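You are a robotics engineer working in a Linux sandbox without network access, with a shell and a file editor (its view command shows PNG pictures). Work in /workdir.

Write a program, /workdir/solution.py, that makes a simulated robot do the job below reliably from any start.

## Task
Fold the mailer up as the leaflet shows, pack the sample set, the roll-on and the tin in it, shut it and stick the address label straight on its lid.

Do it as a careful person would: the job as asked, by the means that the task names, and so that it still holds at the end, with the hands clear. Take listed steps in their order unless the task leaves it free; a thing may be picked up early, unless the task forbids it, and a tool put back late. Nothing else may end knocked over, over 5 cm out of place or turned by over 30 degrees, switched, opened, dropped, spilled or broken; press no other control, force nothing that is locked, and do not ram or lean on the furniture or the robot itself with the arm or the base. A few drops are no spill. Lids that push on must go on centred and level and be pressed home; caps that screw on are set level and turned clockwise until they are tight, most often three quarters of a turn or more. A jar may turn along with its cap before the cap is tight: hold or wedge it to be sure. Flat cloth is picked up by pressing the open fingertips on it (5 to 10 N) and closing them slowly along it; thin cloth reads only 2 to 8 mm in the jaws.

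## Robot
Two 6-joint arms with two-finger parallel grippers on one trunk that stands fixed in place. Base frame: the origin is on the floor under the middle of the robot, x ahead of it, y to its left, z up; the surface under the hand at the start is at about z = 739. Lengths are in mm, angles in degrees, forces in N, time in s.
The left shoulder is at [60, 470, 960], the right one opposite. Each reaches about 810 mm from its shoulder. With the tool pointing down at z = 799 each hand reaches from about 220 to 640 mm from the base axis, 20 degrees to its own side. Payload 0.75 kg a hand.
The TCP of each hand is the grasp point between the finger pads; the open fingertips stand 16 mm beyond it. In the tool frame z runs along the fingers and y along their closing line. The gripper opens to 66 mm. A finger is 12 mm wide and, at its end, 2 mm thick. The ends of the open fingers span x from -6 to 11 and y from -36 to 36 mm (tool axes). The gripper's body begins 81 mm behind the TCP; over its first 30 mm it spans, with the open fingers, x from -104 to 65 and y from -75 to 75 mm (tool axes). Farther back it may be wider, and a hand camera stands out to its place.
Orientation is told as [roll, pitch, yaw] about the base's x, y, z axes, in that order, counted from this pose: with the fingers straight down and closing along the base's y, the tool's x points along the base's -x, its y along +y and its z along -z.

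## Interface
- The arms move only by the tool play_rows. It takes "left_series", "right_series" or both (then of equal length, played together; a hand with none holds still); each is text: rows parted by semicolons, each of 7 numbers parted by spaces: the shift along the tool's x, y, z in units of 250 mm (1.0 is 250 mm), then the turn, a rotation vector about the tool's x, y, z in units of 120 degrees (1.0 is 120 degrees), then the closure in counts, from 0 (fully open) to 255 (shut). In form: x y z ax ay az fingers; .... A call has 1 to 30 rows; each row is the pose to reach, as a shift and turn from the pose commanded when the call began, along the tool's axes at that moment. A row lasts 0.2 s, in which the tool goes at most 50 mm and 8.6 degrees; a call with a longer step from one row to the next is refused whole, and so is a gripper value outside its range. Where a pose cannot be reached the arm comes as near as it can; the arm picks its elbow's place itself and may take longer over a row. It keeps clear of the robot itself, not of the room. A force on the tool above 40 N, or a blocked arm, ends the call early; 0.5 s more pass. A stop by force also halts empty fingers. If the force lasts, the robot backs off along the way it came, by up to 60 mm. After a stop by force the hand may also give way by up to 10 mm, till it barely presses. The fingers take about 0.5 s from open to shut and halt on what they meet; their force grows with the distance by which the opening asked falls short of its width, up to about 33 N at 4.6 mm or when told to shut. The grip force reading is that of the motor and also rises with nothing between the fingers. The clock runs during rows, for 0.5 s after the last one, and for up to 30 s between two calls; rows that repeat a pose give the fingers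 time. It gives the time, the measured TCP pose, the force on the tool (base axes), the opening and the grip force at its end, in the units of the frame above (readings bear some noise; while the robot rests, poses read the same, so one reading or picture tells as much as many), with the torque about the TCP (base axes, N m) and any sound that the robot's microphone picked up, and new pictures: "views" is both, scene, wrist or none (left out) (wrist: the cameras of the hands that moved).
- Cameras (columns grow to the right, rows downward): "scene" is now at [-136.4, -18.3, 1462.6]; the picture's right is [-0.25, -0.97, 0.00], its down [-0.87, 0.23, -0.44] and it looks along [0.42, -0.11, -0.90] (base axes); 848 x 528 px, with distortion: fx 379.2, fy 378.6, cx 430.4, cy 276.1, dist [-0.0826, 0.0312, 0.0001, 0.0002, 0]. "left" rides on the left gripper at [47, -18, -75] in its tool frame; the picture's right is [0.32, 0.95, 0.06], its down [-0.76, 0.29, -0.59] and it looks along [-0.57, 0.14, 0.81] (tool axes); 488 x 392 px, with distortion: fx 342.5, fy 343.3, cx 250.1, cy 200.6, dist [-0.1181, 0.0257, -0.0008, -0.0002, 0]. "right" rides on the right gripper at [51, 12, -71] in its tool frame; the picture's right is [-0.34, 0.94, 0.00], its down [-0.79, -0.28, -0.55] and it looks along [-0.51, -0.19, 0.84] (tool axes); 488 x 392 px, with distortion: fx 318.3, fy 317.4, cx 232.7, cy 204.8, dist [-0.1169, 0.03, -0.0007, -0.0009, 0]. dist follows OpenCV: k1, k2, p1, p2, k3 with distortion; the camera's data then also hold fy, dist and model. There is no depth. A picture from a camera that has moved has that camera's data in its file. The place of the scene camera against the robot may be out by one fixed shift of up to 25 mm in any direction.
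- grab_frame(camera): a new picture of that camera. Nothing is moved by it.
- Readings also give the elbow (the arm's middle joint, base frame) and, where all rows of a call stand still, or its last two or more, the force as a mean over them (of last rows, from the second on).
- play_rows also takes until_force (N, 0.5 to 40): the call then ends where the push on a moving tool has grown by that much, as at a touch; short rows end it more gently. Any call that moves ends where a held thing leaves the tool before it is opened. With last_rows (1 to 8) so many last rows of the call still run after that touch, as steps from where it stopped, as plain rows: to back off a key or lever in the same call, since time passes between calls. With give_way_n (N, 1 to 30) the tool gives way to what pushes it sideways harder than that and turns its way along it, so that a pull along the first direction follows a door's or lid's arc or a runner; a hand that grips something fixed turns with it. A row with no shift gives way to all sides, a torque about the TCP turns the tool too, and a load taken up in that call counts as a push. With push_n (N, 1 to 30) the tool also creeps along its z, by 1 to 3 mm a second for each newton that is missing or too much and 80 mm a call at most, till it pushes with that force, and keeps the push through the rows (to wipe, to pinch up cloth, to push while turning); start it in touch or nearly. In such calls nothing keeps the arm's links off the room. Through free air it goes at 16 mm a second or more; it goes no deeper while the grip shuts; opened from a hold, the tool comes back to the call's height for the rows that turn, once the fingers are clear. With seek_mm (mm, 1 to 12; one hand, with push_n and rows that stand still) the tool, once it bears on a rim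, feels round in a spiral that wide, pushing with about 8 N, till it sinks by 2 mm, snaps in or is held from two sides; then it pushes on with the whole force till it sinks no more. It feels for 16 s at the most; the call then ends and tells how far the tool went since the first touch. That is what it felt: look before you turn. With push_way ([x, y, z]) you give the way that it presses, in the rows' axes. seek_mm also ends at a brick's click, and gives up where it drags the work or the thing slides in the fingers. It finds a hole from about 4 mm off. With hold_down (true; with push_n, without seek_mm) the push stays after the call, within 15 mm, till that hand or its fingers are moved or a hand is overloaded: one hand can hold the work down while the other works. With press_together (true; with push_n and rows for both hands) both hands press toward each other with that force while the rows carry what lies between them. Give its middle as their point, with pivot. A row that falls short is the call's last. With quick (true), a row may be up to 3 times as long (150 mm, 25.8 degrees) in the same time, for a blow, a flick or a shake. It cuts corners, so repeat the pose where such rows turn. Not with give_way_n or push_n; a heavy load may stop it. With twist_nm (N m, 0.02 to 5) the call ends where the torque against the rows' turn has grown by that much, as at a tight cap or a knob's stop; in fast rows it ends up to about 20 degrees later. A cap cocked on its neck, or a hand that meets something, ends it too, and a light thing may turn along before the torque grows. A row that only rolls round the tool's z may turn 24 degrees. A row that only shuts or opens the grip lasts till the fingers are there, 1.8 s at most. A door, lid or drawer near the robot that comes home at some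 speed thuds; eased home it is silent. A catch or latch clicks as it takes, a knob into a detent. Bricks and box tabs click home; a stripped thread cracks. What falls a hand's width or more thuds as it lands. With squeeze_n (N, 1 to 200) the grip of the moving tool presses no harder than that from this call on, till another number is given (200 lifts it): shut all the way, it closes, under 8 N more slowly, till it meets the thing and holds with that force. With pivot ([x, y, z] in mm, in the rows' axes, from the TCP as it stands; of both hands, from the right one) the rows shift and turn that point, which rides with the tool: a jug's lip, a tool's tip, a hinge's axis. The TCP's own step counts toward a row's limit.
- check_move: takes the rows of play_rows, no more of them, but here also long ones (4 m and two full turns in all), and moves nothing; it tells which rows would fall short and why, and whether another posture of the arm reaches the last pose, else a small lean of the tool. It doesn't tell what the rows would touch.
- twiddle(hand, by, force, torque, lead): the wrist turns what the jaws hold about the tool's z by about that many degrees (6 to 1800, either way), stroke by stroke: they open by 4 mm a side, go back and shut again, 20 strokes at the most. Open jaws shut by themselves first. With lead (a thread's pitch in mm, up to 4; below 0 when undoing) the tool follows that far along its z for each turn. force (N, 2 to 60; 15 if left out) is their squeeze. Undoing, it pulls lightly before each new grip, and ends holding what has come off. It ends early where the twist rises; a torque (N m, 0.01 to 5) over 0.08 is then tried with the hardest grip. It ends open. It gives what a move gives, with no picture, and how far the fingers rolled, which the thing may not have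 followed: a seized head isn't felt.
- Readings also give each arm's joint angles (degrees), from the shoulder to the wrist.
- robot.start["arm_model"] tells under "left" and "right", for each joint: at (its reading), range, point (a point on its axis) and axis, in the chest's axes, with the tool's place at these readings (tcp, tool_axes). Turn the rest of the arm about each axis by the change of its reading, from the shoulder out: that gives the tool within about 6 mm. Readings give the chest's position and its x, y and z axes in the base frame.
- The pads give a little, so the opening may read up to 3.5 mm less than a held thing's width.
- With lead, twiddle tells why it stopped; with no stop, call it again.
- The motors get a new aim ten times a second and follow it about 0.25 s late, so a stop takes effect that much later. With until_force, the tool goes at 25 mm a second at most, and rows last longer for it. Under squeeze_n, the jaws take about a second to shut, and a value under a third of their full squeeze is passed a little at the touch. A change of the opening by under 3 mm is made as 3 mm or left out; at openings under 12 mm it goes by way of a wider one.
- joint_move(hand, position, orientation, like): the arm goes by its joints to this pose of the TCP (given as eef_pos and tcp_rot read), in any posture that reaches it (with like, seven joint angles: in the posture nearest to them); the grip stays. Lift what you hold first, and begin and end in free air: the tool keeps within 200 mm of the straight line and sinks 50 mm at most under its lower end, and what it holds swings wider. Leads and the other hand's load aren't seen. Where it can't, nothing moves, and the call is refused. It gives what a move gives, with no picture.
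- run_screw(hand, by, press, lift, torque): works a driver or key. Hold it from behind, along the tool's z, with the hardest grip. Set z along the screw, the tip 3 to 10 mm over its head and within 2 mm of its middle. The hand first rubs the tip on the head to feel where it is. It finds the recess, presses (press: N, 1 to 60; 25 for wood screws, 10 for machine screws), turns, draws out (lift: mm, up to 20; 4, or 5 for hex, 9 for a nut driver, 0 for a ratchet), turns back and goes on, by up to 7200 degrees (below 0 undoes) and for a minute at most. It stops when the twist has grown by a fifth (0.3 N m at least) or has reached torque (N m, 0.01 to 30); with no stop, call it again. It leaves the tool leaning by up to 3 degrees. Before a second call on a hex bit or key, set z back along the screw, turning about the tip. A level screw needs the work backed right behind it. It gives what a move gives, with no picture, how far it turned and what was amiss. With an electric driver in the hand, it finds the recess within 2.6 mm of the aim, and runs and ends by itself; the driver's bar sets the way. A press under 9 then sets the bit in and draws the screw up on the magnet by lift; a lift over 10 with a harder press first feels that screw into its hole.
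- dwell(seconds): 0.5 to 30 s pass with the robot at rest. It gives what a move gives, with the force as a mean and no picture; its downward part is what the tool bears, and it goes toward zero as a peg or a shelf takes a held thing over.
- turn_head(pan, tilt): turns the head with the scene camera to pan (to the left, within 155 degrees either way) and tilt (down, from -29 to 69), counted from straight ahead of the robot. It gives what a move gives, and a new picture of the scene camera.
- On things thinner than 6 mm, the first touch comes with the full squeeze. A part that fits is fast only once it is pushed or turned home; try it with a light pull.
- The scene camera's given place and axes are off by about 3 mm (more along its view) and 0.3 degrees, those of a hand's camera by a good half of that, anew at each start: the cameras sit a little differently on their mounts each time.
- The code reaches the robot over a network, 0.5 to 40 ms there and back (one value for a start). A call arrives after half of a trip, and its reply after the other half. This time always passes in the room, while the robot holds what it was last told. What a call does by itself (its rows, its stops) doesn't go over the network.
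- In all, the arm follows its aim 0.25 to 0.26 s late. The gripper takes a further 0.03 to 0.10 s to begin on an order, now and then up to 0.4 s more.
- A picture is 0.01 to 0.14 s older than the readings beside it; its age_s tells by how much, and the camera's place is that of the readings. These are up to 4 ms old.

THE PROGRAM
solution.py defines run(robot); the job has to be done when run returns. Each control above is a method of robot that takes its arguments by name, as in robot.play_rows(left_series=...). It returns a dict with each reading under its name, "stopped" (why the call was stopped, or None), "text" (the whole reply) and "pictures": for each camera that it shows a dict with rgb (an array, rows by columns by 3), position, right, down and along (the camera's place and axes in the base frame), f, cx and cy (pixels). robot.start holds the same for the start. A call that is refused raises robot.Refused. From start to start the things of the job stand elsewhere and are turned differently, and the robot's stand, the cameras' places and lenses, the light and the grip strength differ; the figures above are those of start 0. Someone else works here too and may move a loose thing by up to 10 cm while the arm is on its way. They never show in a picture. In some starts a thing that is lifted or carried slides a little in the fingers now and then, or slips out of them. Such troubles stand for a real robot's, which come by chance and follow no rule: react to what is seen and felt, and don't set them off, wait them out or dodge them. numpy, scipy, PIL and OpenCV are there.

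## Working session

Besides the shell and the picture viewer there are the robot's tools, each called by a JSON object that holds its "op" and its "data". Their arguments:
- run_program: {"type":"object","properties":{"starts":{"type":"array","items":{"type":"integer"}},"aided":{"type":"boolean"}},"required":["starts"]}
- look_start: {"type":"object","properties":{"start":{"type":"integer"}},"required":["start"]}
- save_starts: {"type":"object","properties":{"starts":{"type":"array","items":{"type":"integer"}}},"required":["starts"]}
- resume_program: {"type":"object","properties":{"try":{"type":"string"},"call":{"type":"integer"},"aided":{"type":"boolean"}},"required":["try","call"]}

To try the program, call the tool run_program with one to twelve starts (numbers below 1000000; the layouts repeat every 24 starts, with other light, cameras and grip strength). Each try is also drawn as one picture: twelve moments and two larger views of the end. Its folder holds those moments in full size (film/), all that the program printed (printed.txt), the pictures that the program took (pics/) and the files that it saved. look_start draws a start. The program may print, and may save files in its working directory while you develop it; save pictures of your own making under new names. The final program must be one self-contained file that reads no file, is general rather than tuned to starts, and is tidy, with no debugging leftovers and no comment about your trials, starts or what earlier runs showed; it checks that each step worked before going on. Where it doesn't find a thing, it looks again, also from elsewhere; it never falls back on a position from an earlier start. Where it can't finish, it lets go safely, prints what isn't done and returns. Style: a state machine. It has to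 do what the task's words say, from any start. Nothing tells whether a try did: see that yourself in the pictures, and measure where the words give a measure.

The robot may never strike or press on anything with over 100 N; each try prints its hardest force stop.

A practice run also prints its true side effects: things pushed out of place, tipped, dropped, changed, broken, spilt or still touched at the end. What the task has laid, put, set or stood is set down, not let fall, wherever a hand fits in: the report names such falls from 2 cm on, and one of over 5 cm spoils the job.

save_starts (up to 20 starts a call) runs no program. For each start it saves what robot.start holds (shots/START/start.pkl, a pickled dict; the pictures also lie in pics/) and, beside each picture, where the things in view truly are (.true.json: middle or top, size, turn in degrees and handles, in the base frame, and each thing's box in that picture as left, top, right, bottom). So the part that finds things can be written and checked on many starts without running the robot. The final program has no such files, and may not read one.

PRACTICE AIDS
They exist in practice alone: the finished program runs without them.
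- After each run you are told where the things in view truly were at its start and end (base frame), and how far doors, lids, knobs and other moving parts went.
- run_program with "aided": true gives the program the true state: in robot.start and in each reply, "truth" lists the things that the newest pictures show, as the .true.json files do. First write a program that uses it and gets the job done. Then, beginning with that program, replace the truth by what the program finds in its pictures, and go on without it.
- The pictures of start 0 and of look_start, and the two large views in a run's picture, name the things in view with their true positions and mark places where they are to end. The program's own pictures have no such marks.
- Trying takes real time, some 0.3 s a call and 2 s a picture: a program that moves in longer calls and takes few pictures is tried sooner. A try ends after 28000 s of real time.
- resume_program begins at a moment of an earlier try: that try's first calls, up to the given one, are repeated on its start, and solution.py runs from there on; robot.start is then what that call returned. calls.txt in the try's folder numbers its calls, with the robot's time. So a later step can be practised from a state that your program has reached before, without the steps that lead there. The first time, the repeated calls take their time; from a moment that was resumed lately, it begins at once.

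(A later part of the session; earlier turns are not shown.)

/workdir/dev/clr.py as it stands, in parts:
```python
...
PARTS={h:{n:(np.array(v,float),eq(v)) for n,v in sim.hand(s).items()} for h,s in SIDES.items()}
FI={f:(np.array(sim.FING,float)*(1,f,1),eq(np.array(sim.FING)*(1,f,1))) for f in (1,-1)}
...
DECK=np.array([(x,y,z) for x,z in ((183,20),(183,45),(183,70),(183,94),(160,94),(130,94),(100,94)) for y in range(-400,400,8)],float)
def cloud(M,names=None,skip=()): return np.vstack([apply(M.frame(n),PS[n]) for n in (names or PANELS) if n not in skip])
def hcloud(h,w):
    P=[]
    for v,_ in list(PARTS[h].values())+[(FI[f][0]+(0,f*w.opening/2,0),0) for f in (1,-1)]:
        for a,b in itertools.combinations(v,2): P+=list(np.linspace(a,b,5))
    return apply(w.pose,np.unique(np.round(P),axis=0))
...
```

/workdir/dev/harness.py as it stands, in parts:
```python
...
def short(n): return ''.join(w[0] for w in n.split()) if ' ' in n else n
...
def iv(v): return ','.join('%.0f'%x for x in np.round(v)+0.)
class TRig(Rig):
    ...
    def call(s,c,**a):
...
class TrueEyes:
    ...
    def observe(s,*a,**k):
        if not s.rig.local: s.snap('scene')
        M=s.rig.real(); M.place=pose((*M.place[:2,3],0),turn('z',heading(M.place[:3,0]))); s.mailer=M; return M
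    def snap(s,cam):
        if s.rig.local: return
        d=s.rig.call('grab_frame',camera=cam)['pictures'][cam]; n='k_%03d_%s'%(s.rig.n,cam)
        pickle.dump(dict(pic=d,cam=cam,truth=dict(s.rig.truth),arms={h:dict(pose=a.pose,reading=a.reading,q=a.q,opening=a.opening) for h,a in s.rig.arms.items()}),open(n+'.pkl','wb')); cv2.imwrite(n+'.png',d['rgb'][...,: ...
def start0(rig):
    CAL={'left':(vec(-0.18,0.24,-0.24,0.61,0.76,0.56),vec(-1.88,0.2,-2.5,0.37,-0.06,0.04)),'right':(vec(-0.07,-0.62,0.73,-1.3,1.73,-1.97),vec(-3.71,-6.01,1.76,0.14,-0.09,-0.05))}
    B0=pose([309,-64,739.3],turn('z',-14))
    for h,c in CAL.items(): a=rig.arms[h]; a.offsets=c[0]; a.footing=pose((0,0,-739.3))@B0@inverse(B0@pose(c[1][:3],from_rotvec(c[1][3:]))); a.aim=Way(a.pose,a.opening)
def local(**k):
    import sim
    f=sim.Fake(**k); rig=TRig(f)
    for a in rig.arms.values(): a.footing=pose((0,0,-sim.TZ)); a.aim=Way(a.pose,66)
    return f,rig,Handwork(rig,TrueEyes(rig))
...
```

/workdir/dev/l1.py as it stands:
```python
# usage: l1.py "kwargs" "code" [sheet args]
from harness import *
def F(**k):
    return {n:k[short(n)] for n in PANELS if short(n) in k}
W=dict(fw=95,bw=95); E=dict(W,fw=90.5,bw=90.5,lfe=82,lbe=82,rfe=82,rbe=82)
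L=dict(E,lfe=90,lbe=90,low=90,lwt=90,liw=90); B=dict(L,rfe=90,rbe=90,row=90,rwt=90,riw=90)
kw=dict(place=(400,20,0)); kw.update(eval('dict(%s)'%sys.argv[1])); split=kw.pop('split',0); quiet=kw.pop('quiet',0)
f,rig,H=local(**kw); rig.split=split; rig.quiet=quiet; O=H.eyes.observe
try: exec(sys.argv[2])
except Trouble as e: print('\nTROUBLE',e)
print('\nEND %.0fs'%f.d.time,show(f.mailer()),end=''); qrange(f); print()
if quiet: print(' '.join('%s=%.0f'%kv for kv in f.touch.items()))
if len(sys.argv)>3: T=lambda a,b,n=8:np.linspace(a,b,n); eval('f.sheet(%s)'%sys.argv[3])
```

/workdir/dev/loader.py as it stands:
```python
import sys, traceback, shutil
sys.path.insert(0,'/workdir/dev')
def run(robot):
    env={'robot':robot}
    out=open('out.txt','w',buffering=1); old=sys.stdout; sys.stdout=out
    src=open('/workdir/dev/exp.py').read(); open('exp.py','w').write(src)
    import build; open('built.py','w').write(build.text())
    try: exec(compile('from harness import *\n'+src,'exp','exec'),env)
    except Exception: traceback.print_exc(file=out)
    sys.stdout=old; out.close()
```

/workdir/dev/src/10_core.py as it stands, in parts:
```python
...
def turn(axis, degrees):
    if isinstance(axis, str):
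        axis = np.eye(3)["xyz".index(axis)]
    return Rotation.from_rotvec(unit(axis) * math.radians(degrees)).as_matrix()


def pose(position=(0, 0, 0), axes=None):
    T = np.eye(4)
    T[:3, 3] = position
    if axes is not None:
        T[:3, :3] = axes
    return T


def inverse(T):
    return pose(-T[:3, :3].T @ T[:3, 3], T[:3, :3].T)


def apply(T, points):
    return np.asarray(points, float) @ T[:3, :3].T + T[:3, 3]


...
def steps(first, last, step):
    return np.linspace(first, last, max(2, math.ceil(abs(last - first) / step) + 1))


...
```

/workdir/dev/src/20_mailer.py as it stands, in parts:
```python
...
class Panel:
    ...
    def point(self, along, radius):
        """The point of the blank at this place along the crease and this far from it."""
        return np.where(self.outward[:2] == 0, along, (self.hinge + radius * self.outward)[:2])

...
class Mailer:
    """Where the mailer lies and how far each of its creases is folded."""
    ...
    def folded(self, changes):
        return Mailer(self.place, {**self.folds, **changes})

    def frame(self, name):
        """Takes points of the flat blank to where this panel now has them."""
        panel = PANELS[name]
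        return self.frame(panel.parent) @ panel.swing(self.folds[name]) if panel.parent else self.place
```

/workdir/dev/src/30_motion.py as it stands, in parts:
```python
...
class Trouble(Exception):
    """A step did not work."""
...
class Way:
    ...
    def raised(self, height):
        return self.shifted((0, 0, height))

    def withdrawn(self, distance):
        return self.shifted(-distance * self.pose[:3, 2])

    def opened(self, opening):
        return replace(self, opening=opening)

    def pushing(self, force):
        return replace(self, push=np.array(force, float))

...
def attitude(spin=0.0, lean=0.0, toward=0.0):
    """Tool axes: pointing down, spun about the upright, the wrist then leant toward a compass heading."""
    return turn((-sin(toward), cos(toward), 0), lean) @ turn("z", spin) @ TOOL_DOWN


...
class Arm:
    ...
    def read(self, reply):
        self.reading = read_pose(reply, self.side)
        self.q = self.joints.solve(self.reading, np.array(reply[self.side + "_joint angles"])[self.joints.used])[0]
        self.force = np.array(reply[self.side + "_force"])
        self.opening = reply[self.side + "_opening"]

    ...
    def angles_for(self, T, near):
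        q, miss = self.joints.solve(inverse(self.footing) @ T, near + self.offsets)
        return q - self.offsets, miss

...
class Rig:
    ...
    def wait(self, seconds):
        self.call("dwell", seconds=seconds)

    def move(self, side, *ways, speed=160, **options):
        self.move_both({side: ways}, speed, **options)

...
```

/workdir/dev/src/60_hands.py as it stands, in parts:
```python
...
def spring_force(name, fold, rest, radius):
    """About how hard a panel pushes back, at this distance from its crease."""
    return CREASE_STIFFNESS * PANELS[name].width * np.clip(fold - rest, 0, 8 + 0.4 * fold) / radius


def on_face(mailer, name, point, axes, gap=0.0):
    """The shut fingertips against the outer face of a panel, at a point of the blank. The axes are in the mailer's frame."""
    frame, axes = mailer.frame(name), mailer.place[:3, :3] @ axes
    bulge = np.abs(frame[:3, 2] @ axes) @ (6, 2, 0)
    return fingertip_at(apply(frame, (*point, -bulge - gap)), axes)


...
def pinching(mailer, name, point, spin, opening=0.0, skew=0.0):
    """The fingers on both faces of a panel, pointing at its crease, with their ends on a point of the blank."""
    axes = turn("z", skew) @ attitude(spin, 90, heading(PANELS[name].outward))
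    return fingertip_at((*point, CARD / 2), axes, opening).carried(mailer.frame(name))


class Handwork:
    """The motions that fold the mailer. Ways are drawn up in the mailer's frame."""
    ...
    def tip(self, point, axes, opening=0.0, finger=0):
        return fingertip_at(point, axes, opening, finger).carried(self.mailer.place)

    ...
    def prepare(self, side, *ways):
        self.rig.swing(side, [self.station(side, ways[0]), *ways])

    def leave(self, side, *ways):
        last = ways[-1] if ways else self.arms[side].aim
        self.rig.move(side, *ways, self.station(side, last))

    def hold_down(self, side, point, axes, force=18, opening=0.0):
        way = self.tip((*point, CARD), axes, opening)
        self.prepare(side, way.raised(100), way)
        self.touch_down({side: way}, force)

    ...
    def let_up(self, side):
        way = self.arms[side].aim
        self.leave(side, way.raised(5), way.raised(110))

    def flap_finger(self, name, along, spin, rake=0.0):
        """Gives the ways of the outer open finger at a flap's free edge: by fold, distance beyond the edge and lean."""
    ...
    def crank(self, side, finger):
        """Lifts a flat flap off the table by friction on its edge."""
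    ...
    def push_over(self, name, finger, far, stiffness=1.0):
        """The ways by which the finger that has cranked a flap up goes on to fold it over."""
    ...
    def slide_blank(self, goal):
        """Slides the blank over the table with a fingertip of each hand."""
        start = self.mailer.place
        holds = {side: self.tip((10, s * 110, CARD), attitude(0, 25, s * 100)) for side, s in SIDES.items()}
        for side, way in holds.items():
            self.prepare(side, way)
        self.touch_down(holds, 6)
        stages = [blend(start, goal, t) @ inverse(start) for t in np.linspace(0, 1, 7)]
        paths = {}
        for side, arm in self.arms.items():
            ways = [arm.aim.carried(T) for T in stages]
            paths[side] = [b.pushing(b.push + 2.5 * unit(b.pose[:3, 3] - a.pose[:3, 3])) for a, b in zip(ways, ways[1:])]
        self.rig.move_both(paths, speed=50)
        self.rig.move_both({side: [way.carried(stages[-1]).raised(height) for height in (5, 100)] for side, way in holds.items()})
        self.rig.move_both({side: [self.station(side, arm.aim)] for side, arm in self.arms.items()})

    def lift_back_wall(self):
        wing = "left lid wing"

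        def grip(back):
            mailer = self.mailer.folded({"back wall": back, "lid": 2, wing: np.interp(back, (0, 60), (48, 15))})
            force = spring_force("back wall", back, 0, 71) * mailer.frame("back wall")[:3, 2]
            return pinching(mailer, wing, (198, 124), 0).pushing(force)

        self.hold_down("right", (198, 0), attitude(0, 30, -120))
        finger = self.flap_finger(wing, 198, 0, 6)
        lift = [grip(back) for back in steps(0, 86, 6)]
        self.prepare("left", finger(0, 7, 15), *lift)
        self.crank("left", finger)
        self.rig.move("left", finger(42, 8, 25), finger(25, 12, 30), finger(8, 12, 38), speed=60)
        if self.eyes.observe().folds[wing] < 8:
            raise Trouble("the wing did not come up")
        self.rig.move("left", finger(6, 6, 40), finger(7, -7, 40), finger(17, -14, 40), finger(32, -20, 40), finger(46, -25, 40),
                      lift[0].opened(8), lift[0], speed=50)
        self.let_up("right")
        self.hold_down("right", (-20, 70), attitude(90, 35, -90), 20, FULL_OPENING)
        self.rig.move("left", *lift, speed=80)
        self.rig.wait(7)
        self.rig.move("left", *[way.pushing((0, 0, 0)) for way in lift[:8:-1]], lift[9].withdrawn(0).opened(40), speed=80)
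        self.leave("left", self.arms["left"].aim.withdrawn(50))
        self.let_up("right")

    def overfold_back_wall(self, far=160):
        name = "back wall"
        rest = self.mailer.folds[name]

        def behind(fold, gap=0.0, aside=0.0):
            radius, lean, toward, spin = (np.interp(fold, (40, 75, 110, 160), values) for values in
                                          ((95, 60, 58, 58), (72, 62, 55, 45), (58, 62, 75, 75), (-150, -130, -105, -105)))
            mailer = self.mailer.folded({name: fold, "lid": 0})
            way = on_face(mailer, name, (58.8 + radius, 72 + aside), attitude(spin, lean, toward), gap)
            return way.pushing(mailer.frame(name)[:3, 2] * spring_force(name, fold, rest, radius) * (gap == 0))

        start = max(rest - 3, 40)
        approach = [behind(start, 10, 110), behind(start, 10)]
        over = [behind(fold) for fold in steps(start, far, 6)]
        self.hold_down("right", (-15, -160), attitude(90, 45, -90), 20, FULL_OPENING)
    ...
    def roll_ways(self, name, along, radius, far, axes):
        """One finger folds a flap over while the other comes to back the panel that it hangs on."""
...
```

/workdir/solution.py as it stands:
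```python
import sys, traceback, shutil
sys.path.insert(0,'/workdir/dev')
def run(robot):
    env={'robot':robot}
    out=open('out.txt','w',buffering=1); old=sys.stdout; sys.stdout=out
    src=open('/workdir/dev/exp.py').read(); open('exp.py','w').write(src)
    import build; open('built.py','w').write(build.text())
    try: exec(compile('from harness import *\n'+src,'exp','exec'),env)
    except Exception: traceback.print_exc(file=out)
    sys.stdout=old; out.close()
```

```bash
cd /workdir/dev; cat > des.py <<'E'
# search attitudes for clearance and joint room (development only)
from clr import *
from scipy.optimize import minimize
_,RIG,H0=local(); ARM=RIG.arms
def F(**k): return {n:k[short(n)] for n in PANELS if short(n) in k}
def MM(place=(400,20,0),**k): return Mailer(pose((*place[:2],0),turn('z',place[2]))).folded(F(**k))
WALLS=dict(fw=92,bw=92); EARS=dict(fw=90,bw=90,lfe=85,lbe=85,rfe=85,rbe=85); LEFT=dict(EARS,low=90,lwt=90,liw=90); BOX=dict(LEFT,row=90,rwt=90,riw=90)
def clear(h,w,M,other=None,floor=17):
    P=cloud(M); Q=np.vstack([DECK]+([other] if other is not None else [])); p=apply(inverse(w.pose),P); q=apply(inverse(w.pose),Q); o={}
    p=p[(abs(p[:,1])<110)&(p[:,2]<20)]; q=q[(abs(q[:,1])<120)]
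    d=lambda x,e:(x@e[:,:3].T+e[:,3]).max(1).min(initial=99)
    for n,(v,e) in PARTS[h].items(): o[n+'/card']=d(p,e); o[n+'/hard']=d(q,e)-8; o[n+'/table']=apply(w.pose,v)[:,2].min()-floor
    for f in (1,-1):
        e=FI[f][1]; s=(0,f*w.opening/2,0); x=p[p[:,2]<0]-s; o['f%d/card'%f]=d(x[x[:,1]*f>2],e)*2+10; o['f%d/hard'%f]=d(q-s,e)-8
    n=min(o,key=o.get); return o[n],n
def room(h,ways,seeds=((0,50,0),(0,50,120),(0,50,-120),(0,-40,0),(0,-40,120),(0,-40,-120))):
    a=ARM[h]; best=(-999,None,None)
    for s in seeds:
        q=vec(45,35,85,*s); r=30; Q=[]
        for i,w in enumerate(ways):
            q0=q; q,m=a.angles_for(w.pose,q); lo,hi=a.joints.range.T; Q.append(q); r=min(r,(q-lo).min()-m/3,(hi-q).min()-m/3,abs(q[4])-5,(100-abs(q-q0).max()) if i else 99)
            if r<best[0]: break
        if r>best[0]: best=(r,np.array(Q),s)
    return best
def judge(fn,x,places,seeds=None):
    worst=(99,''); tot=0
    for k,pl in enumerate(places):
        for h,seq,other in fn(pl,*x):
            r=room(h,[w for w,_ in seq],*([[seeds[h]]] if seeds else [])); c=[(r[0],h+' joints '+str(pl))]
            if k==0:
                for i,(w,M) in enumerate(seq): v,n=clear(h,w,M,other); c.append((v,f'{h} {n} @{i}'))
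            worst=min(worst,*c); tot+=sum(np.exp(-max(v,-200)/5) for v,_ in c)
    return -5*np.log(tot),worst
def search(fn,lo,hi,places,n=120,it=250,seed=0,top=2):
    rng=np.random.default_rng(seed); lo,hi=vec(*lo),vec(*hi); C=sorted(((judge(fn,x,places[:1])[0],tuple(x)) for x in rng.uniform(lo,hi,(n,len(lo)))),reverse=True)
    for _,x in C[:top]:
        x=np.array(x); seeds={h:tuple(room(h,[w for w,_ in seq])[1][0][3:]) for h,seq,_ in fn(places[0],*x)}; s=judge(fn,x,places,seeds)[0]; sg=.12
        for i in range(it):
            y=np.clip(x+rng.normal(0,sg,len(x))*np.minimum(hi-lo,120)*(rng.random(len(x))<.6),lo,hi); t=judge(fn,y,places,seeds)[0]
            if t>s: x,s=y,t; sg=min(sg*1.4,.25)
            else: sg=max(sg*.95,.02)
        report(fn,x.round(),places)
def report(fn,x,places):
    s,w=judge(fn,x,places); print(iv(x),'soft %.0f worst %.0f %s'%(s,*w))
    for h,seq,o in fn(places[0],*x): r=room(h,[w for w,_ in seq]); print('   ',h,iv(r[1][0]),'>',iv(r[1][-1]),' '.join('%.0f:%s'%clear(h,w,M,o) for w,M in seq))
E
cat > d1.py <<'E'
from des import *
PL=[(400,20,0),(400,65,0),(400,-25,0)]
def rod(pl,r0,l0,l1,l2,t0,t1,t2,s0,s1,s2):
    seq=[]
    for fold in (40,55,75,95,115,140,162):
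        lean,toward,spin=(np.interp(fold,(40,90,160),v) for v in ((l0,l1,l2),(t0,t1,t2),(s0,s0+s1,s0+s1+s2))); M=MM(pl,bw=fold,llw=12)
        seq.append((on_face(M,'back wall',(58.8+np.interp(fold,(40,80),(r0,58)),72),attitude(spin,lean,toward)),M))
    return [('left',seq,None)]
def front(pl,along,rake,spin,hu,hv,hs,hl,ht):
    H0.eyes.mailer=M0=MM(pl,bw=97,llw=10); fi=H0.flap_finger('front wall',along,90*np.sign(spin),rake); hold=H0.tip((hu,hv,3),attitude(ht+90*np.sign(hs),hl,ht),66)
    seq=[(fi(0,7,15),M0),(fi(42,0,20),M0.folded(F(fw=42)))]+[(fi(f,-15,np.interp(f,(80,160),(22,35)),34),M0.folded(F(fw=f))) for f in (80,110,135,162)]
    return [('right',seq,hcloud('left',hold)),('left',[(hold,seq[i][1]) for i in (4,5)],None)]
if sys.argv[1]=='rod': search(rod,(70,30,30,10,30,40,40,-180,-60,-60),(110,85,80,70,100,120,130,180,60,60),PL)
else: search(front,(-20,-15,-1,0,100,-1,20,60),(80,15,1,25,200,1,50,130),PL)
E
time (python3 d1.py rod > o1 & python3 d1.py front > o2; wait); cat o1 o2
```

```text
70,68,69,30,100,62,61,-60,-60,-43 soft -6 worst -3 left f1/card @0
    left 23,52,90,102,52,-119 > 36,44,84,38,54,-151 -3:f1/card 2:rail/card 5:f-1/card 13:cam/table 20:rail/card 38:rail/card 45:cam/table
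97,30,48,16,92,54,114,-170,12,-12 soft -9 worst -6 left motor/card @2
    left 30,51,63,32,54,-156 > 45,37,94,10,35,-132 4:f-1/card -2:f1/card -6:motor/card 8:d405/card 12:d405/card 10:d405/card 42:d405/card
-4,12,0,8,200,-1,21,99 soft -14 worst -12 right cam/hard @1
    right 78,48,81,145,-51,-80 > 70,54,73,120,-52,-71 -10:cam/hard -12:cam/hard 25:cam/hard 36:cam/hard 35:d405/card 12:cam/table
    left 27,31,114,38,28,3 > 27,31,114,38,28,3 19:rail/card 19:rail/card
-20,10,0,7,200,0,21,98 soft -15 worst -13 right cam/hard @0
    right 77,45,85,147,-48,-81 > 69,51,78,120,-50,-71 -13:cam/hard -9:cam/hard 29:cam/hard 35:d405/card 30:d405/card 16:cam/table
    left 27,31,114,38,28,92 > 27,31,114,38,28,92 26:cam/card 26:cam/card
real	0m43.337s
user	1m15.019s
sys	0m0.151s
```

```bash
cd /workdir/dev; cat > d1.py <<'E'
from des import *
PL=[(400,20,0),(400,65,0),(400,-25,0)]
def rod(pl,l0,l1,l2,t0,t1,t2,s0,s1,s2):
    seq=[]
    for fold in (60,80,100,120,140,165):
        lean,toward,spin=(np.interp(fold,(60,110,160),v) for v in ((l0,l1,l2),(t0,t1,t2),(s0,s0+s1,s0+s1+s2))); M=MM(pl,bw=fold,llw=12)
        seq.append((on_face(M,'back wall',(58.8+60,65),attitude(spin,lean,toward)),M))
    return [('left',seq,None)]
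def front(pl,along,rake,spin,hu,hv,hs,hl,ht):
    H0.eyes.mailer=M0=MM(pl,bw=97,llw=10); fi=H0.flap_finger('front wall',along,90*np.sign(spin),rake); hold=H0.tip((hu,hv,3),attitude(ht+180*(hs>0),hl,ht),66)
    seq=[(fi(0,7,15),M0),(fi(42,0,20),M0.folded(F(fw=42)))]+[(fi(f,-15,np.interp(f,(80,160),(22,35)),34),M0.folded(F(fw=f))) for f in (80,110,135,162)]
    return [('right',seq,hcloud('left',hold)),('left',[(hold.raised(100),M0)]+[(hold,seq[i][1]) for i in (4,5)],None)]
if sys.argv[1]=='rod': search(rod,(40,30,10,30,40,40,-180,-40,-40),(85,80,70,100,120,130,180,40,40),PL,n=300,it=300,top=3)
else: search(front,(-20,-15,-100,-20,100,-100,20,60),(80,15,100,25,200,100,50,130),PL,n=200,top=3)
E
time (python3 d1.py rod > o1 & python3 d1.py front > o2; wait); cat o1 o2
```

```text
69,68,24,78,60,82,-110,3,-32 soft -5 worst -3 left cam/table @0
    left 22,59,73,80,69,-136 > 40,40,92,32,40,-122 -3:cam/table 4:rail/card 8:rail/card 14:rail/card 21:rail/card 46:cam/card
62,48,41,77,70,63,27,3,-4 soft -7 worst -3 left f-1/card @0
    left 23,57,72,72,66,8 > 32,47,85,52,57,25 -3:f-1/card -2:cam/card 1:cam/card 19:rail/card 32:rail/card 18:d405/table
69,71,31,72,70,78,-150,-11,28 soft -5 worst -2 left rail2/card @0
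    left 21,63,64,-105,-75,14 > 37,40,93,-136,-42,51 -2:rail2/card 4:d405/card 10:rail/table 17:f-1/card 20:rail/card 38:cam/card
-20,10,82,-20,200,-88,24,60 soft 2 worst 3 right rail/hard @0
    right 67,41,90,-17,35,-11 > 62,45,84,-49,34,6 3:rail/hard 32:rail/hard 57:cam/card 28:rail/card 18:rail/card 17:rail/card
    left 26,21,106,28,59,69 > 26,34,108,35,46,59 45:cam/card 40:d405/table 40:d405/table
-20,10,15,-20,200,-47,24,60 soft 2 worst 3 right rail/hard @0
    right 67,41,90,-17,35,-11 > 62,45,84,-49,34,6 3:rail/hard 32:rail/hard 57:cam/card 28:rail/card 18:rail/card 17:rail/card
    left 26,21,106,28,59,69 > 26,34,108,35,46,59 45:cam/card 40:d405/table 40:d405/table
-20,10,57,25,200,-91,27,88 soft 2 worst 3 right rail/hard @0
    right 67,41,90,-17,35,-11 > 62,45,84,-49,34,6 3:rail/hard 32:rail/hard 57:cam/card 28:rail/card 18:rail/card 17:rail/card
    left 22,21,107,35,48,87 > 22,34,109,46,36,72 62:cam/card 32:cam/card 32:cam/card
real	1m1.792s
user	1m51.789s
sys	0m0.125s
```

```bash
cd /workdir/dev; cat > d1.py <<'E'
from des import *
PL=[(400,20,0),(400,65,0),(400,-25,0)]
def rod(pl,l0,l2,t0,t2,s0,s2):
    seq=[]
    for fold in (72,90,110,135,165):
        lean,toward,spin=(np.interp(fold,(100,165),v) for v in ((l0,l2),(t0,t2),(s0,s0+s2))); M=MM(pl,bw=fold,llw=12)
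        seq.append((on_face(M,'back wall',(58.8+60,80),attitude(spin,lean,toward)),M))
    return [('left',seq,None)]
def grip(pl,u,k0,k1):
    seq=[]
    for p,fold in [((pl[0]-105,pl[1]-90,0),40)]+[(pl,f) for f in (40,60,80,100,120,135)]:
        M=MM(p,bw=fold); seq.append((pinching(M,'left lid wing',(u,72),0,0,np.interp(fold,(40,135),(k0,k1))),M))
    return [('left',seq,None)]
if sys.argv[1]=='rod': search(rod,(40,10,30,40,-180,-40),(85,70,100,130,180,40),PL,n=300,it=300,top=3)
else:
    search(grip,(140,-30,-30),(230,30,30),PL,n=60,it=100,top=2); report(grip,(165,0,0),PL); report(grip,(150,-10,-10),PL)
E
time (python3 d1.py rod > o1 & python3 d1.py front > o2; wait); cat o1 o2
```

```text
66,13,71,40,-139,-28 soft 2 worst 6 left f-1/card @0
    left 21,58,70,72,74,-155 > 42,45,77,15,60,-133 6:f-1/card 13:cam/table 24:rail/card 43:rail/card 69:cam/table
64,19,65,51,180,40 soft -0 worst 4 left rail2/card @0
    left 21,61,62,-114,-79,-7 > 39,44,81,-157,-57,66 4:rail2/card 13:f-1/card 26:f-1/card 43:rail/card 59:cam/card
64,12,66,40,-124,-37 soft 1 worst 6 left joints (400, -25, 0)
    left 21,60,64,67,78,-132 > 42,45,77,14,60,-126 8:f-1/card 16:rail/card 21:rail/card 40:rail/card 71:cam/table
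216,7,-30 soft -5 worst -0 left joints (400, -25, 0)
    left 33,59,84,-56,-72,80 > 42,25,135,-31,-51,-38 8:cam/card 8:cam/card 9:cam/card 12:cam/card 14:cam/card 16:cam/card 19:cam/card
217,8,-26 soft -5 worst -0 left joints (400, -25, 0)
    left 33,59,84,-54,-72,79 > 40,26,134,-36,-56,-36 8:cam/card 8:cam/card 8:cam/card 12:cam/card 13:cam/card 14:cam/card 17:cam/card
165,0,0 soft -20 worst -16 left rail/table @0
    left 34,60,87,-61,-72,78 > 27,51,111,-64,-82,-29 -16:rail/table -16:rail/table 8:cam/card 8:cam/card 8:cam/card 4:cam/table -8:cam/table
150,-10,-10 soft -19 worst -15 left rail/table @0
    left 33,59,84,-73,-70,86 > 28,48,115,-58,-73,-31 -15:rail/table -15:rail/table 7:rail/card 7:rail/card 7:rail/card 4:cam/table -8:cam/table
real	0m47.155s
user	1m1.902s
sys	0m0.236s
```

```bash
cd /workdir/dev; cat > d1.py <<'E'
from des import *
PL=[(400,15,0),(400,70,0)]
def front(pl,off,rake,hu,hv,hs,hl,ht):
    H0.eyes.mailer=M0=MM(pl,bw=100,llw=10); fi=H0.flap_finger('front wall',hv-off,90,rake); hold=H0.tip((hu,hv,3),attitude(hs,hl,ht))
    seq=[(fi(0,3,12),M0),(fi(42,0,20),M0.folded(F(fw=42)))]+[(fi(f,-15,np.interp(f,(80,160),(22,35)),34),M0.folded(F(fw=f))) for f in (80,110,135,162)]
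    return [('right',seq,hcloud('left',hold)),('left',[(hold.withdrawn(60),M0)]+[(hold,seq[i][1]) for i in (4,5)],None)]
def ear(side,end):
  def fn(pl,z,sp,l0,t0,l1,t1,dsp):
    s,e=SIDES[side],{'front':-1,'back':1}[end]; name=f'{side} {end} ear'; H0.eyes.mailer=M=MM(pl,**WALLS,llw=10,**({side[0]+'fe':80} if e>0 else {}))
    def axes(f): return attitude(s*np.interp(f,(0,90),(sp,sp+dsp)),np.interp(f,(0,90),(l0,l1)),s*np.interp(f,(0,90),(t0,t1)))
    way,_=H0.roll_ways(name,e*(58.8+z),40,138,axes)
    return [(side,[(way(0,10).withdrawn(50),M)]+[(way(f),M.folded({name:f})) for f in (0,30,60,90,120,145)],None)]
  return fn
def hold(side):
  def fn(pl,u,v,sp,l,t):
    s=SIDES[side]; H0.eyes.mailer=M=MM(pl,fw=100,bw=100); w=H0.tip((u,s*v,3),attitude(s*sp,l,s*t))
    return [(side,[(w.raised(80),M),(w,M),(w,MM(pl,**BOX)),(w.raised(80),MM(pl,**BOX))],None)]
  return fn
if sys.argv[1]=='a':
    search(front,(40,-15,25,-10,-180,20,60),(85,15,45,60,180,60,130),PL,n=200,top=2)
    for h in SIDES: search(hold(h),(-25,-20,-180,20,70),(10,20,180,45,130),PL,n=100,it=150,top=2)
else:
    for end in ('front','back'): print(end); search(ear('left',end),(25,-180,30,50,30,60,-30),(45,180,80,130,80,120,30),PL,n=200,top=3)
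E
time (python3 d1.py a > o1 & python3 d1.py b > o2; wait); cat o1 o2
```

```text
73,11,31,59,9,43,117 soft -6 worst -2 left d405/card @1
    right 66,41,89,-11,35,-18 > 62,45,84,-49,33,7 13:rail/hard 32:rail/hard 48:f-1/hard 22:rail/card 14:rail/card 11:rail/card
    left 39,29,117,111,18,-58 > 41,40,107,117,17,-62 6:rail2/card -2:d405/card -2:d405/card
60,11,26,55,-57,45,128 soft -10 worst -6 left f-1/card @1
    right 66,43,86,-11,37,-18 > 63,46,82,-48,34,6 13:rail/hard 29:rail/hard 21:rail/hard 18:rail2/hard 11:rail2/hard 1:d405/hard
    left 45,29,121,-19,-15,9 > 46,40,110,-17,-15,7 8:rail2/card -6:f-1/card -3:cam/table
-21,20,109,30,118 soft -9 worst -5 left f1/card @1
    left 52,29,99,13,23,150 > 52,29,99,13,23,150 -2:rail/card -5:f1/card -3:f1/card 19:rail/card
-20,18,-144,20,97 soft -9 worst -5 left rail/card @2
    left 49,34,86,16,44,-104 > 49,34,86,16,44,-104 -3:rail/card -3:rail/card -5:rail/card 19:rail/card
-25,6,108,33,112 soft -9 worst -6 right f-1/card @1
    right 54,33,92,20,23,146 > 54,33,92,20,23,146 -1:rail/card -6:f-1/card -4:f-1/card 22:rail/card
-22,-14,177,20,130 soft -8 worst -5 right rail/card @1
    right 59,42,72,-4,47,-122 > 59,42,72,-4,47,-122 2:cam/card -5:rail/card -1:rail/card 26:cam/card
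front
45,-78,46,100,51,110,4 soft 18 worst 24 left joints (400, 15, 0)
    left 29,14,138,-82,-34,42 > 45,30,123,-43,-29,19 46:rail/hard 40:cam/card 37:cam/table 32:cam/table 27:cam/table 27:cam/table 28:cam/table
45,-52,48,98,58,118,20 soft 23 worst 30 left f1/card @6
    left 28,15,138,-81,-38,66 > 49,31,126,-19,-36,38 42:cam/hard 38:d405/card 40:cam/table 39:cam/hard 37:cam/table 35:cam/hard 30:f1/card
45,-45,48,99,55,110,-1 soft 22 worst 29 left joints (400, 15, 0)
    left 28,15,139,101,37,-109 > 45,31,124,141,34,-137 38:cam/hard 39:d405/card 40:rail/card 36:d405/card 35:d405/card 33:d405/card 32:d405/card
back
42,150,49,96,40,106,29 soft 3 worst 6 left f1/card @1
    left 17,33,106,73,47,111 > 35,36,107,82,24,140 52:rail/card 6:f1/card 15:rail/card 17:rail/table 23:rail/table 21:f1/card 13:cam/card
35,161,49,92,39,105,1 soft 0 worst 4 left f1/card @1
    left 16,35,102,69,50,126 > 34,38,104,76,25,129 49:rail/card 4:f1/card 9:f1/card 13:f-1/card 18:f1/card 15:cam/card 9:wrist/card
45,-27,51,89,51,109,7 soft -2 worst 2 left d405/card @6
    left 15,36,100,68,54,-60 > 32,39,110,112,31,-91 57:cam/card 9:rail/card 14:rail/card 8:rail/table 11:rail/table 10:d405/card 2:d405/card
real	1m13.993s
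user	2m2.893s
sys	0m0.136s
```

```bash
cd /workdir/dev; cat > d1.py <<'E'
from des import *
PL=[(400,0,0),(400,70,0)]
def ear(side,end,clamp=True):
  def fn(pl,z,sp,l0,t0,l1,t1,dsp):
    s,e=SIDES[side],{'front':-1,'back':1}[end]; name=f'{side} {end} ear'; H0.eyes.mailer=M=MM(pl,**WALLS,llw=10,**({side[0]+'fe':80} if e>0 else {}))
    def axes(f): return attitude(s*np.interp(f,(0,90),(sp+dsp,sp)),np.interp(f,(0,90),(l0,l1)),s*np.interp(f,(0,90),(t0,t1)))
    way,_=H0.roll_ways(name,e*(58.8+z),40,138,axes)
    if not clamp: way=lambda f,g=0:on_face(M.folded({name:f}),name,PANELS[name].point(e*(58.8+z),44),axes(f),g)
    return [(side,[(way(0,10).withdrawn(50),M)]+[(way(f),M.folded({name:f})) for f in (0,30,60,90,120,145)],None)]
  return fn
if sys.argv[1]=='a':
    for c in (90,-90): search(ear('left','back'),(25,c-20,30,50,30,75,-60),(45,c+20,80,130,80,105,60),PL,n=100,top=2)
    search(ear('left','front'),(25,-110,30,50,30,75,-1),(45,-70,80,130,80,105,1),PL,n=100,top=1)
else:
    search(ear('left','back',0),(12,-180,20,50,20,60,-60),(18,180,80,130,80,120,60),PL,n=200,top=3)
E
time (python3 d1.py a > o1 & python3 d1.py b > o2; wait); cat o1 o2
```

```text
27,110,33,58,43,85,-21 soft -10 worst -9 left rail/card @6
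    left 23,47,68,34,73,100 > 33,45,89,63,43,95 33:rail/card 14:f1/card 18:f1/card 17:d405/table 4:d405/table 2:rail/card -9:rail/card
41,93,44,112,54,105,35 soft -12 worst -8 left rail/card @6
    left 25,27,113,81,28,83 > 35,40,105,107,33,32 38:cam/card 5:f1/card 7:f1/card 3:cam/card -5:cam/card -3:d405/table -8:rail/card
42,-91,51,106,61,102,12 soft -6 worst -5 left rail2/card @6
    left 21,30,114,-90,-38,45 > 32,43,105,-68,-42,22 55:rail/card 25:d405/card 12:f-1/card 14:cam/table 8:cam/table 4:rail2/card -5:rail2/card
45,-101,58,117,67,104,-28 soft -6 worst -4 left f1/card @6
    left 23,29,123,-59,-39,-38 > 32,44,107,-59,-48,2 40:rail/table 13:rail/table 8:f-1/card 15:cam/table 5:cam/table 3:cam/table -4:f1/card
45,-70,44,96,53,105,1 soft 18 worst 24 left rail/card @5
    left 31,15,134,-91,-33,63 > 44,32,120,-51,-32,32 50:rail/hard 45:rail2/card 37:cam/card 34:cam/card 26:rail/card 24:rail/card 27:cam/table
18,-178,48,73,44,105,15 soft -6 worst 0 left f1/card @5
    left 17,47,82,-125,-66,3 > 39,40,103,-89,-24,-43 43:rail/table 9:rail/table 2:rail/card 1:rail/card 11:rail/table 0:f1/card 2:cam/card
17,156,41,89,47,94,-21 soft -2 worst 4 left cam/card @5
    left 21,37,96,57,47,115 > 35,43,98,84,35,120 28:rail/card 7:f1/card 17:rail/table 10:rail/table 5:rail/table 4:cam/card 5:rail/table
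17,180,43,104,46,90,-23 soft -3 worst 3 left rail/card @6
    left 23,32,108,-106,-35,-62 > 34,44,96,-103,-37,-29 26:rail/card 4:f1/card 11:rail/table 8:rail/table 8:rail/table 8:f1/card 3:rail/card
real	0m58.774s
user	1m37.518s
sys	0m0.229s
```

```bash
cd /workdir/dev; cat > d2.py <<'E'
from des import *
PL=[(295,-70,0),(300,-140,-10),(285,0,10)]
def lift(pl,sp,k0,k1,b0,b1):
    seq=[]
    for w in (0,25,50,75,100):
        M=MM(pl,bw=w,lbe=np.interp(w,(0,100),(b0,b1))); seq.append((pinching(M,'left back ear',(95,125),180*(sp>0),0,np.interp(w,(0,100),(k0,k1*0+k0))),M))
    return [('left',seq,None)]
search(lift,(-100,-45,-1,40,10),(100,20,1,60,60),PL,n=100,it=120,top=3)
E
sed -i 's/e\*(58.8+z),40,138/e*(58.8+z),27,138/' d1.py
time (python3 d1.py a > o1 & python3 d2.py b > o2; wait); cat o1 o2
```

```text
28,110,37,52,45,97,-35 soft -5 worst -0 left rail/card @6
    left 23,54,58,36,81,89 > 33,42,98,78,34,78 37:rail/card 15:f1/card 17:rail/card 11:d405/table 3:d405/table 3:d405/table -0:rail/card
33,110,38,52,47,97,-40 soft -5 worst -0 left rail/card @6
    left 23,54,57,37,82,84 > 32,41,98,81,35,74 41:cam/card 15:f1/card 17:rail/card 11:d405/table 2:d405/table 2:d405/table -0:rail/card
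45,-84,54,62,62,81,18 soft -2 worst 1 left rail2/card @6
    left 17,54,66,53,81,-68 > 26,50,89,82,58,-117 55:rail/table 13:rail/card 19:rail2/card 14:cam/table 6:cam/table 7:cam/table 1:rail2/card
45,-110,42,58,65,98,3 soft -2 worst 1 left rail2/card @6
    left 21,50,64,-138,-79,81 > 29,44,103,-72,-49,6 49:d405/card 16:f-1/card 21:d405/card 17:cam/table 7:cam/table 6:rail/card 1:rail2/card
45,-70,50,114,57,93,0 soft 10 worst 14 left f1/card @1
    left 41,15,143,-39,-31,14 > 38,35,118,-69,-43,47 21:rail/hard 14:f1/card 28:cam/table 26:cam/table 25:cam/table 25:rail/card 20:rail/card
-11,-26,0,40,10 soft -20 worst -18 left joints (300, -140, -10)
    left 33,55,76,-118,-67,165 > 44,40,123,-37,-53,0 -8:rail/table 10:rail/table 19:rail/table 7:cam/table -12:cam/table
-26,-26,0,40,10 soft -20 worst -18 left joints (300, -140, -10)
    left 33,55,76,-118,-67,165 > 44,40,123,-37,-53,0 -8:rail/table 10:rail/table 19:rail/table 7:cam/table -12:cam/table
-78,-45,0,59,29 soft -73 worst -73 left joints (300, -140, -10)
    left 36,70,30,46,101,21 > 59,31,124,175,24,-175 -5:d405/table 23:d405/card 19:d405/card 16:d405/card 13:d405/card
real	0m52.436s
user	1m23.745s
sys	0m0.123s
```

```bash
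cd /workdir/dev; cat > ed.py <<'E'
# helper: replace a def (function or method) in a source file by name, or append to the last class
import re,textwrap
def put(path,src):
    path='/workdir/dev/src/'+path; s=open(path).read()
    for m in re.finditer(r'(?ms)^( *)def (\w+)\(.*?(?=^\1def |\Z)',src):
        ind,name,new=m.group(1),m.group(2),m.group(0).rstrip()+'\n'
        o=re.search(r'(?m)^%sdef %s\(.*\n(?:(?:%s .*)?\n)*'%(ind,name,ind),s)
        if o: old=o.group(0); s=s[:o.start()]+new+old[len(old.rstrip())+1:]+s[o.end():]
        else: s=s.rstrip()+('\n\n' if ind else '\n\n\n')+new
    open(path,'w').write(s)
def drop(path,*names):
    path='/workdir/dev/src/'+path; s=open(path).read()
    for n in names:
        s,k=re.subn(r'(?m)^( *)def %s\(.*\n(?:(?:\1 .*)?\n)*'%n,'',s); assert k==1,n
    open(path,'w').write(s)
def sub(path,*pairs):
    path='/workdir/dev/src/'+path; s=open(path).read()
    for a,b in zip(pairs[::2],pairs[1::2]): assert a in s,a; s=s.replace(a,b)
    open(path,'w').write(s)
E
python3 - <<'E'
from ed import *
put('60_hands.py','''
    def lift_back_wall(self):
        wing = "left lid wing"

        def grip(back):
            mailer = self.mailer.folded({"back wall": back, "lid": 2, wing: np.interp(back, (0, 60), (48, 15))})
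            force = spring_force("back wall", back, 0, 71) * mailer.frame("back wall")[:3, 2]
            return pinching(mailer, wing, (198, 124), 0).pushing(force)

        self.hold_down("right", (198, 0), attitude(0, 30, -120))
        finger = self.flap_finger(wing, 198, 0, 6)
        lift = [grip(back) for back in steps(0, 86, 6)]
        self.prepare("left", finger(0, 7, 15), *lift)
        self.crank("left", finger)
        self.rig.move("left", finger(42, 8, 25), finger(25, 12, 30), finger(8, 12, 38), speed=60)
        if self.eyes.observe().folds[wing] < 8:
            raise Trouble("the wing did not come up")
        self.rig.move("left", finger(6, 6, 40), finger(7, -7, 40), finger(17, -14, 40), finger(32, -20, 40), finger(46, -25, 40),
                      lift[0].opened(8), lift[0], speed=50)
        self.let_up("right")
        self.hold_down("right", (-20, 70), attitude(90, 35, -90), 18, FULL_OPENING)
        self.rig.move("left", *lift, speed=80)
        self.rig.wait(7)
        self.rig.move("left", *[way.pushing((0, 0, 0)) for way in lift[:8:-1]], lift[9].withdrawn(0).opened(40), speed=80)
        self.leave("left", self.arms["left"].aim.withdrawn(50))
        self.let_up("right")

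    def bring_forward(self, goal):
        rest = self.mailer.folds["back wall"]

        def grip(place, back):
            mailer = Mailer(place).folded({"back wall": back})
            force = spring_force("back wall", back, rest, 71) * mailer.frame("back wall")[:3, 2]
            return pinching(mailer, "left lid wing", (214, 72), 0, 0, np.interp(back, (40, 135), (8, -26))).pushing(force)

        first = grip(self.mailer.place, rest)
        over = [grip(goal, back) for back in steps(rest, 135, 6)]
        self.prepare("left", first, *over)
        self.rig.move("left", first.withdrawn(100).opened(66), first.opened(66), first)
        self.rig.move("left", first.raised(8), over[0].raised(8), over[0], speed=60)
        self.eyes.observe()
        self.hold_down("right", (-15, -160), attitude(90, 45, -90), 16, FULL_OPENING)
        over = [grip(self.mailer.place, back) for back in steps(rest, 135, 6)]
        self.rig.move("left", *over, speed=80)
        self.rig.wait(7)
        back = [grip(self.mailer.place, back).withdrawn(0) for back in steps(135, 78, 8)]
        self.rig.move("left", *back, back[-1].opened(66), speed=80)
        self.leave("left", self.arms["left"].aim.withdrawn(100))

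    def overfold_back_wall(self, far=162):
        name = "back wall"
        rest = self.mailer.folds[name]

        def behind(fold, gap=0.0):
            axes = attitude(*(np.interp(fold, (100, 165), values) for values in ((-130, -160), (65, 20), (68, 45))))
            mailer = self.mailer.folded({name: fold})
            way = on_face(mailer, name, (119, 80), axes, gap)
            return way.pushing(mailer.frame(name)[:3, 2] * spring_force(name, fold, rest, 60) * (gap == 0))

        start = behind(max(rest, 72), 10)
        over = [behind(fold) for fold in steps(max(rest, 72), far, 6)]
        self.prepare("left", start.withdrawn(90), *over)
        self.rig.move("left", start.withdrawn(90), start)
        self.rig.move("left", *over, speed=80)
        self.rig.wait(7)
        self.leave("left", *[behind(fold, 1) for fold in steps(far, 80, 10)], behind(80, 10).withdrawn(90))
        self.let_up("right")

    def fold_front_wall(self, far=162):
        name = "front wall"
        self.hold_down("left", (-15, 165), attitude(90, 24, 75), 18, FULL_OPENING)
        finger = self.flap_finger(name, 0, 90, 10)
        over = self.push_over(name, finger, far)
        self.prepare("right", finger(0, 7, 15), *over)
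        self.crank("right", finger)
        self.rig.move("right", *over, speed=80)
        self.rig.wait(7)
        back = [finger(fold, -15, 25, 34) for fold in steps(far, 85, 10)]
        self.leave("right", *back, back[-1].raised(60))
        self.let_up("left")

    def hold_front_wall(self, side):
        s = SIDES[side]
        way = pinching(self.mailer.folded({"front wall": 90}), "front wall", (-102, s * 35), -s * 90, 0, s * -25)
        self.prepare(side, way.raised(60), way)
        self.rig.move(side, way.raised(60).opened(50), way.opened(50), way, way.pushing((0, 0, -12)))

    def let_go(self, side):
        way = self.arms[side].aim.raised(0)
        self.leave(side, way, way.opened(40), way.opened(40).raised(60))

    def fold_ear(self, side, end, far=138):
        s, e = SIDES[side], {"front": -1, "back": 1}[end]
        name = f"{side} {end} ear"
        rest = self.mailer.folds[name]
        spins, leans, towards = {"front": ((-75, -75), (50, 57), (114, 93)), "back": ((-66, -84), (54, 63), (62, 84))}[end]

        def axes(fold):
            spin, lean, toward = (np.interp(fold, (0, 90), values) for values in (spins, leans, towards))
            return attitude(s * spin, lean, s * toward)

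        way, over = self.roll_ways(name, e * 104, 27, far, axes)
        start = way(rest, 10)
        self.prepare(side, start.withdrawn(60), *over)
        self.rig.move(side, start.withdrawn(60), start)
        self.rig.move(side, *over, speed=80)
        self.rig.wait(7)
        self.leave(side, way(120, 4), way(100, 4), way(90, 10), way(90, 10).withdrawn(70))
''')
E
python3 l1.py "place=(295,-70,0),folds=F(bw=44,llw=20),split=8" "H.bring_forward(pose((400,20,0))); O(); H.overfold_back_wall(); O(); H.fold_front_wall()"
```

```text
1 4s prepare:52 (295 -70 0 y-0.0 t0) bw:39 lid:-1 llw:20 |   q 17,20,134,-67,-85,75
2 7s bring_forward:250 (295 -70 0 y-0.2 t0) llw:0 | L.f-:llw=21 L.f+:lid=29 L.f+:llw=23 L.f-:lid=30  [L lag 0,-1,-1 F 0,1,1 o3]
3 10s bring_forward:251 (401 21 0 y-0.2 t0) lid:0 |   [L lag 1,1,0 F 0,0,0 o3]
4 13s prepare:52 (401 22 0 y-0.2 t0) | L.f+:llw=16  q 17,-1,121,-127,-58,78
5 16s touch_down:65 (401 22 0 y-0.1 t0) bw:38 rwt:1 | R.f+:row=7 R.f-:row=9  [R lag 0,1,3 F 1,0,15 o66]
6 16s touch_down:67 (401 22 0 y-0.0 t0) lid:1 rwt:2 | L.f+:llw=11 R.f+:row=12 R.f-:row=18  [R lag 0,0,0 F 2,0,25 o66]
7 19s bring_forward:255 (400 23 3 y0.1 t2) bw:74 lid:5 low:-1 lwt:-1 row:1 rfe:1 rbe:-1 | L.f-:lid=20 L.f-:llw=27  [L lag 2,1,3 F 2,2,1 o3]
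8 21s bring_forward:255 (392 24 3 y2.6 t2) bw:107 lid:18 llw:-1 row:2 rfe:2 rbe:-3 |   [L lag 4,2,10 F 0,5,5 o3]
9 22s bring_forward:255 (392 24 2 y2.6 t1) bw:115 lid:23 llw:0 row:1 rwt:1 rfe:1 rbe:-1 | R.f-:row=14  [L lag 5,4,11 F -5,18,15 o3]
10 29s bring_forward:256 (392 24 -0 y2.5 t0) bw:111 lid:28 low:0 lwt:0 llw:-1 row:0 rfe:0 rbe:0 | L.f+:llw=12 L.f-:llw=15 
11 32s bring_forward:258 (394 22 0 y2.2 t0) bw:73 lid:11 rwt:2 | L.f+:llw=20 L.f-:llw=26 R.f-:row=26  [L lag 5,5,-4 F 0,0,-2 o3]
12 34s bring_forward:258 (395 22 -0 y2.1 t0) bw:61 lid:9 llw:14 |   [L lag 3,3,-1 F 0,0,0 o66]
13 36s leave:56 (394 22 0 y2.2 t0) |   [L lag 0,0,0 F 0,0,0 o66]
14 37s prepare:52  |   q 3,14,116,-120,-87,31
15 40s overfold_back_wall:163 bw:65 | L.f-:llw=1 L.f-:bw=4  [L lag 1,0,0 F 0,0,0 o-0]
16 42s overfold_back_wall:164 (391 23 -0 y3.2 t0) bw:111 lid:12 |   [L lag -1,2,-2 F 3,3,1 o-0]
17 44s overfold_back_wall:164 (391 24 -0 y3.2 t0) fw:1 bw:136 lid:13 lbe:-5 rbe:-5 | L.f-:bw=20 R.f+:row=37 R.f-:row=32  [L lag 15,2,20 F 1,7,23 o-0]
18 51s overfold_back_wall:165  | R.f+:row=13 R.f-:row=21 
19 54s leave:56 (389 25 1 y3.6 t0) fw:0 bw:89 lid:10 low:-1 lbe:0 rwt:1 rbe:0 | R.f+:row=23 R.f-:rwt=12  [L lag 2,2,-1 F 1,1,0 o-0]
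20 57s leave:56 (390 26 -0 y3.4 t0) bw:80 low:0 | L.f-:bw=1 R.f+:row=15 L.f-:lid=0  [L lag 0,0,0 F 0,0,0 o-0]
21 59s leave:56 rwt:0 |   [R lag 0,0,0 F 0,0,0 o66]
22 62s prepare:52  |   q 18,0,113,-154,-68,-78
23 65s touch_down:65 (390 25 -0 y3.1 t0) lwt:1 | L.f-:low=24  [L lag 0,0,4 F -3,5,15 o66]
24 65s touch_down:67 (389 26 -0 y2.5 t0) |   [L lag 1,1,0 F -1,0,18 o66]
25 68s prepare:52 (387 27 -0 y1.3 t0) lwt:2 |   q 38,-3,115,-1,51,-56
26 72s crank:92 (385 28 -0 y-0.3 t0) | R.f+:table=21  [R lag -1,-1,0 F -2,-4,21 o66]
27 73s crank:94 (384 28 -0 y-0.6 t0) lwt:0 | R.f+:fw=9 L.f-:lwt=10  [R lag -9,2,1 F -8,-3,5 o66]
28 75s crank:97 (390 25 1 y1.9 t0) fw:27 lwt:1 row:-1 | L.f-:low=15 L.f-:lwt=20  [R lag 5,-7,-5 F -2,0,0 o66]
29 76s crank:97 (390 25 0 y2.0 t0) fw:40 row:0 | L.f-:lwt=14 R.f+:fw=3  [R lag 4,-8,-6 F -3,-1,0 o66]
30 79s fold_front_wall:176 (391 25 -0 y2.2 t0) fw:14 lwt:0 | L.f-:low=16 L.f-:lwt=10 R.f+:fw=6  [R lag 13,-6,1 F 0,0,0 o34]
31 81s fold_front_wall:176  |   [R lag 11,-10,-6 F 0,0,0 o34]
32 82s fold_front_wall:176  |   [R lag 4,-8,-9 F 0,0,0 o34]
33 89s fold_front_wall:177 (392 26 -0 y2.3 t0) |  
34 91s leave:56 (392 26 -0 y2.4 t0) |   [R lag 0,-1,0 F 0,0,0 o34]
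35 94s leave:56 (393 26 -0 y2.5 t0) |   [R lag 0,0,0 F 0,0,0 o34]
36 97s leave:56 (392 26 -0 y2.8 t0) |   [L lag 0,0,0 F 0,0,0 o66]
END 97s (392 26 -0 y2.8 t0) fw:14 bw:80 lid:10 llw:14
 left [  -2.   -3.   63. -154.  -88.  -92.] [ 40.  67. 134.   0.  80.  97.] min|j5| 34.0
 right [  16.   -9.   72. -127.  -58.  -56.] [ 69.  48. 121.   0.  80.  78.] min|j5| 35.0
```

```bash
cd /workdir/dev; python3 - <<'E'
from ed import *
sub('60_hands.py','''holds = {side: self.tip((10, s * 110, CARD), attitude(0, 25, s * 100)) for side, s in SIDES.items()}''','''holds = {side: self.tip((20, s * 135, CARD), attitude(0, 0, s * 100)) for side, s in SIDES.items()}''')
E
cat > exp.py <<'E'
rig=TRig(robot); start0(rig); rig.call('turn_head',pan=0,tilt=55); H=Handwork(rig,TrueEyes(rig)); O=H.eyes.observe
H.slide_blank(pose((300,-60,0))); O()
H.lift_back_wall(); O()
rig.split=5; rig.after=lambda h:H.eyes.snap('scene')
H.bring_forward(pose((345,-50,0))); O(); rig.split=3; H.overfold_back_wall(); O()
E
cp loader.py ../solution.py
```

```text
(no output)
```

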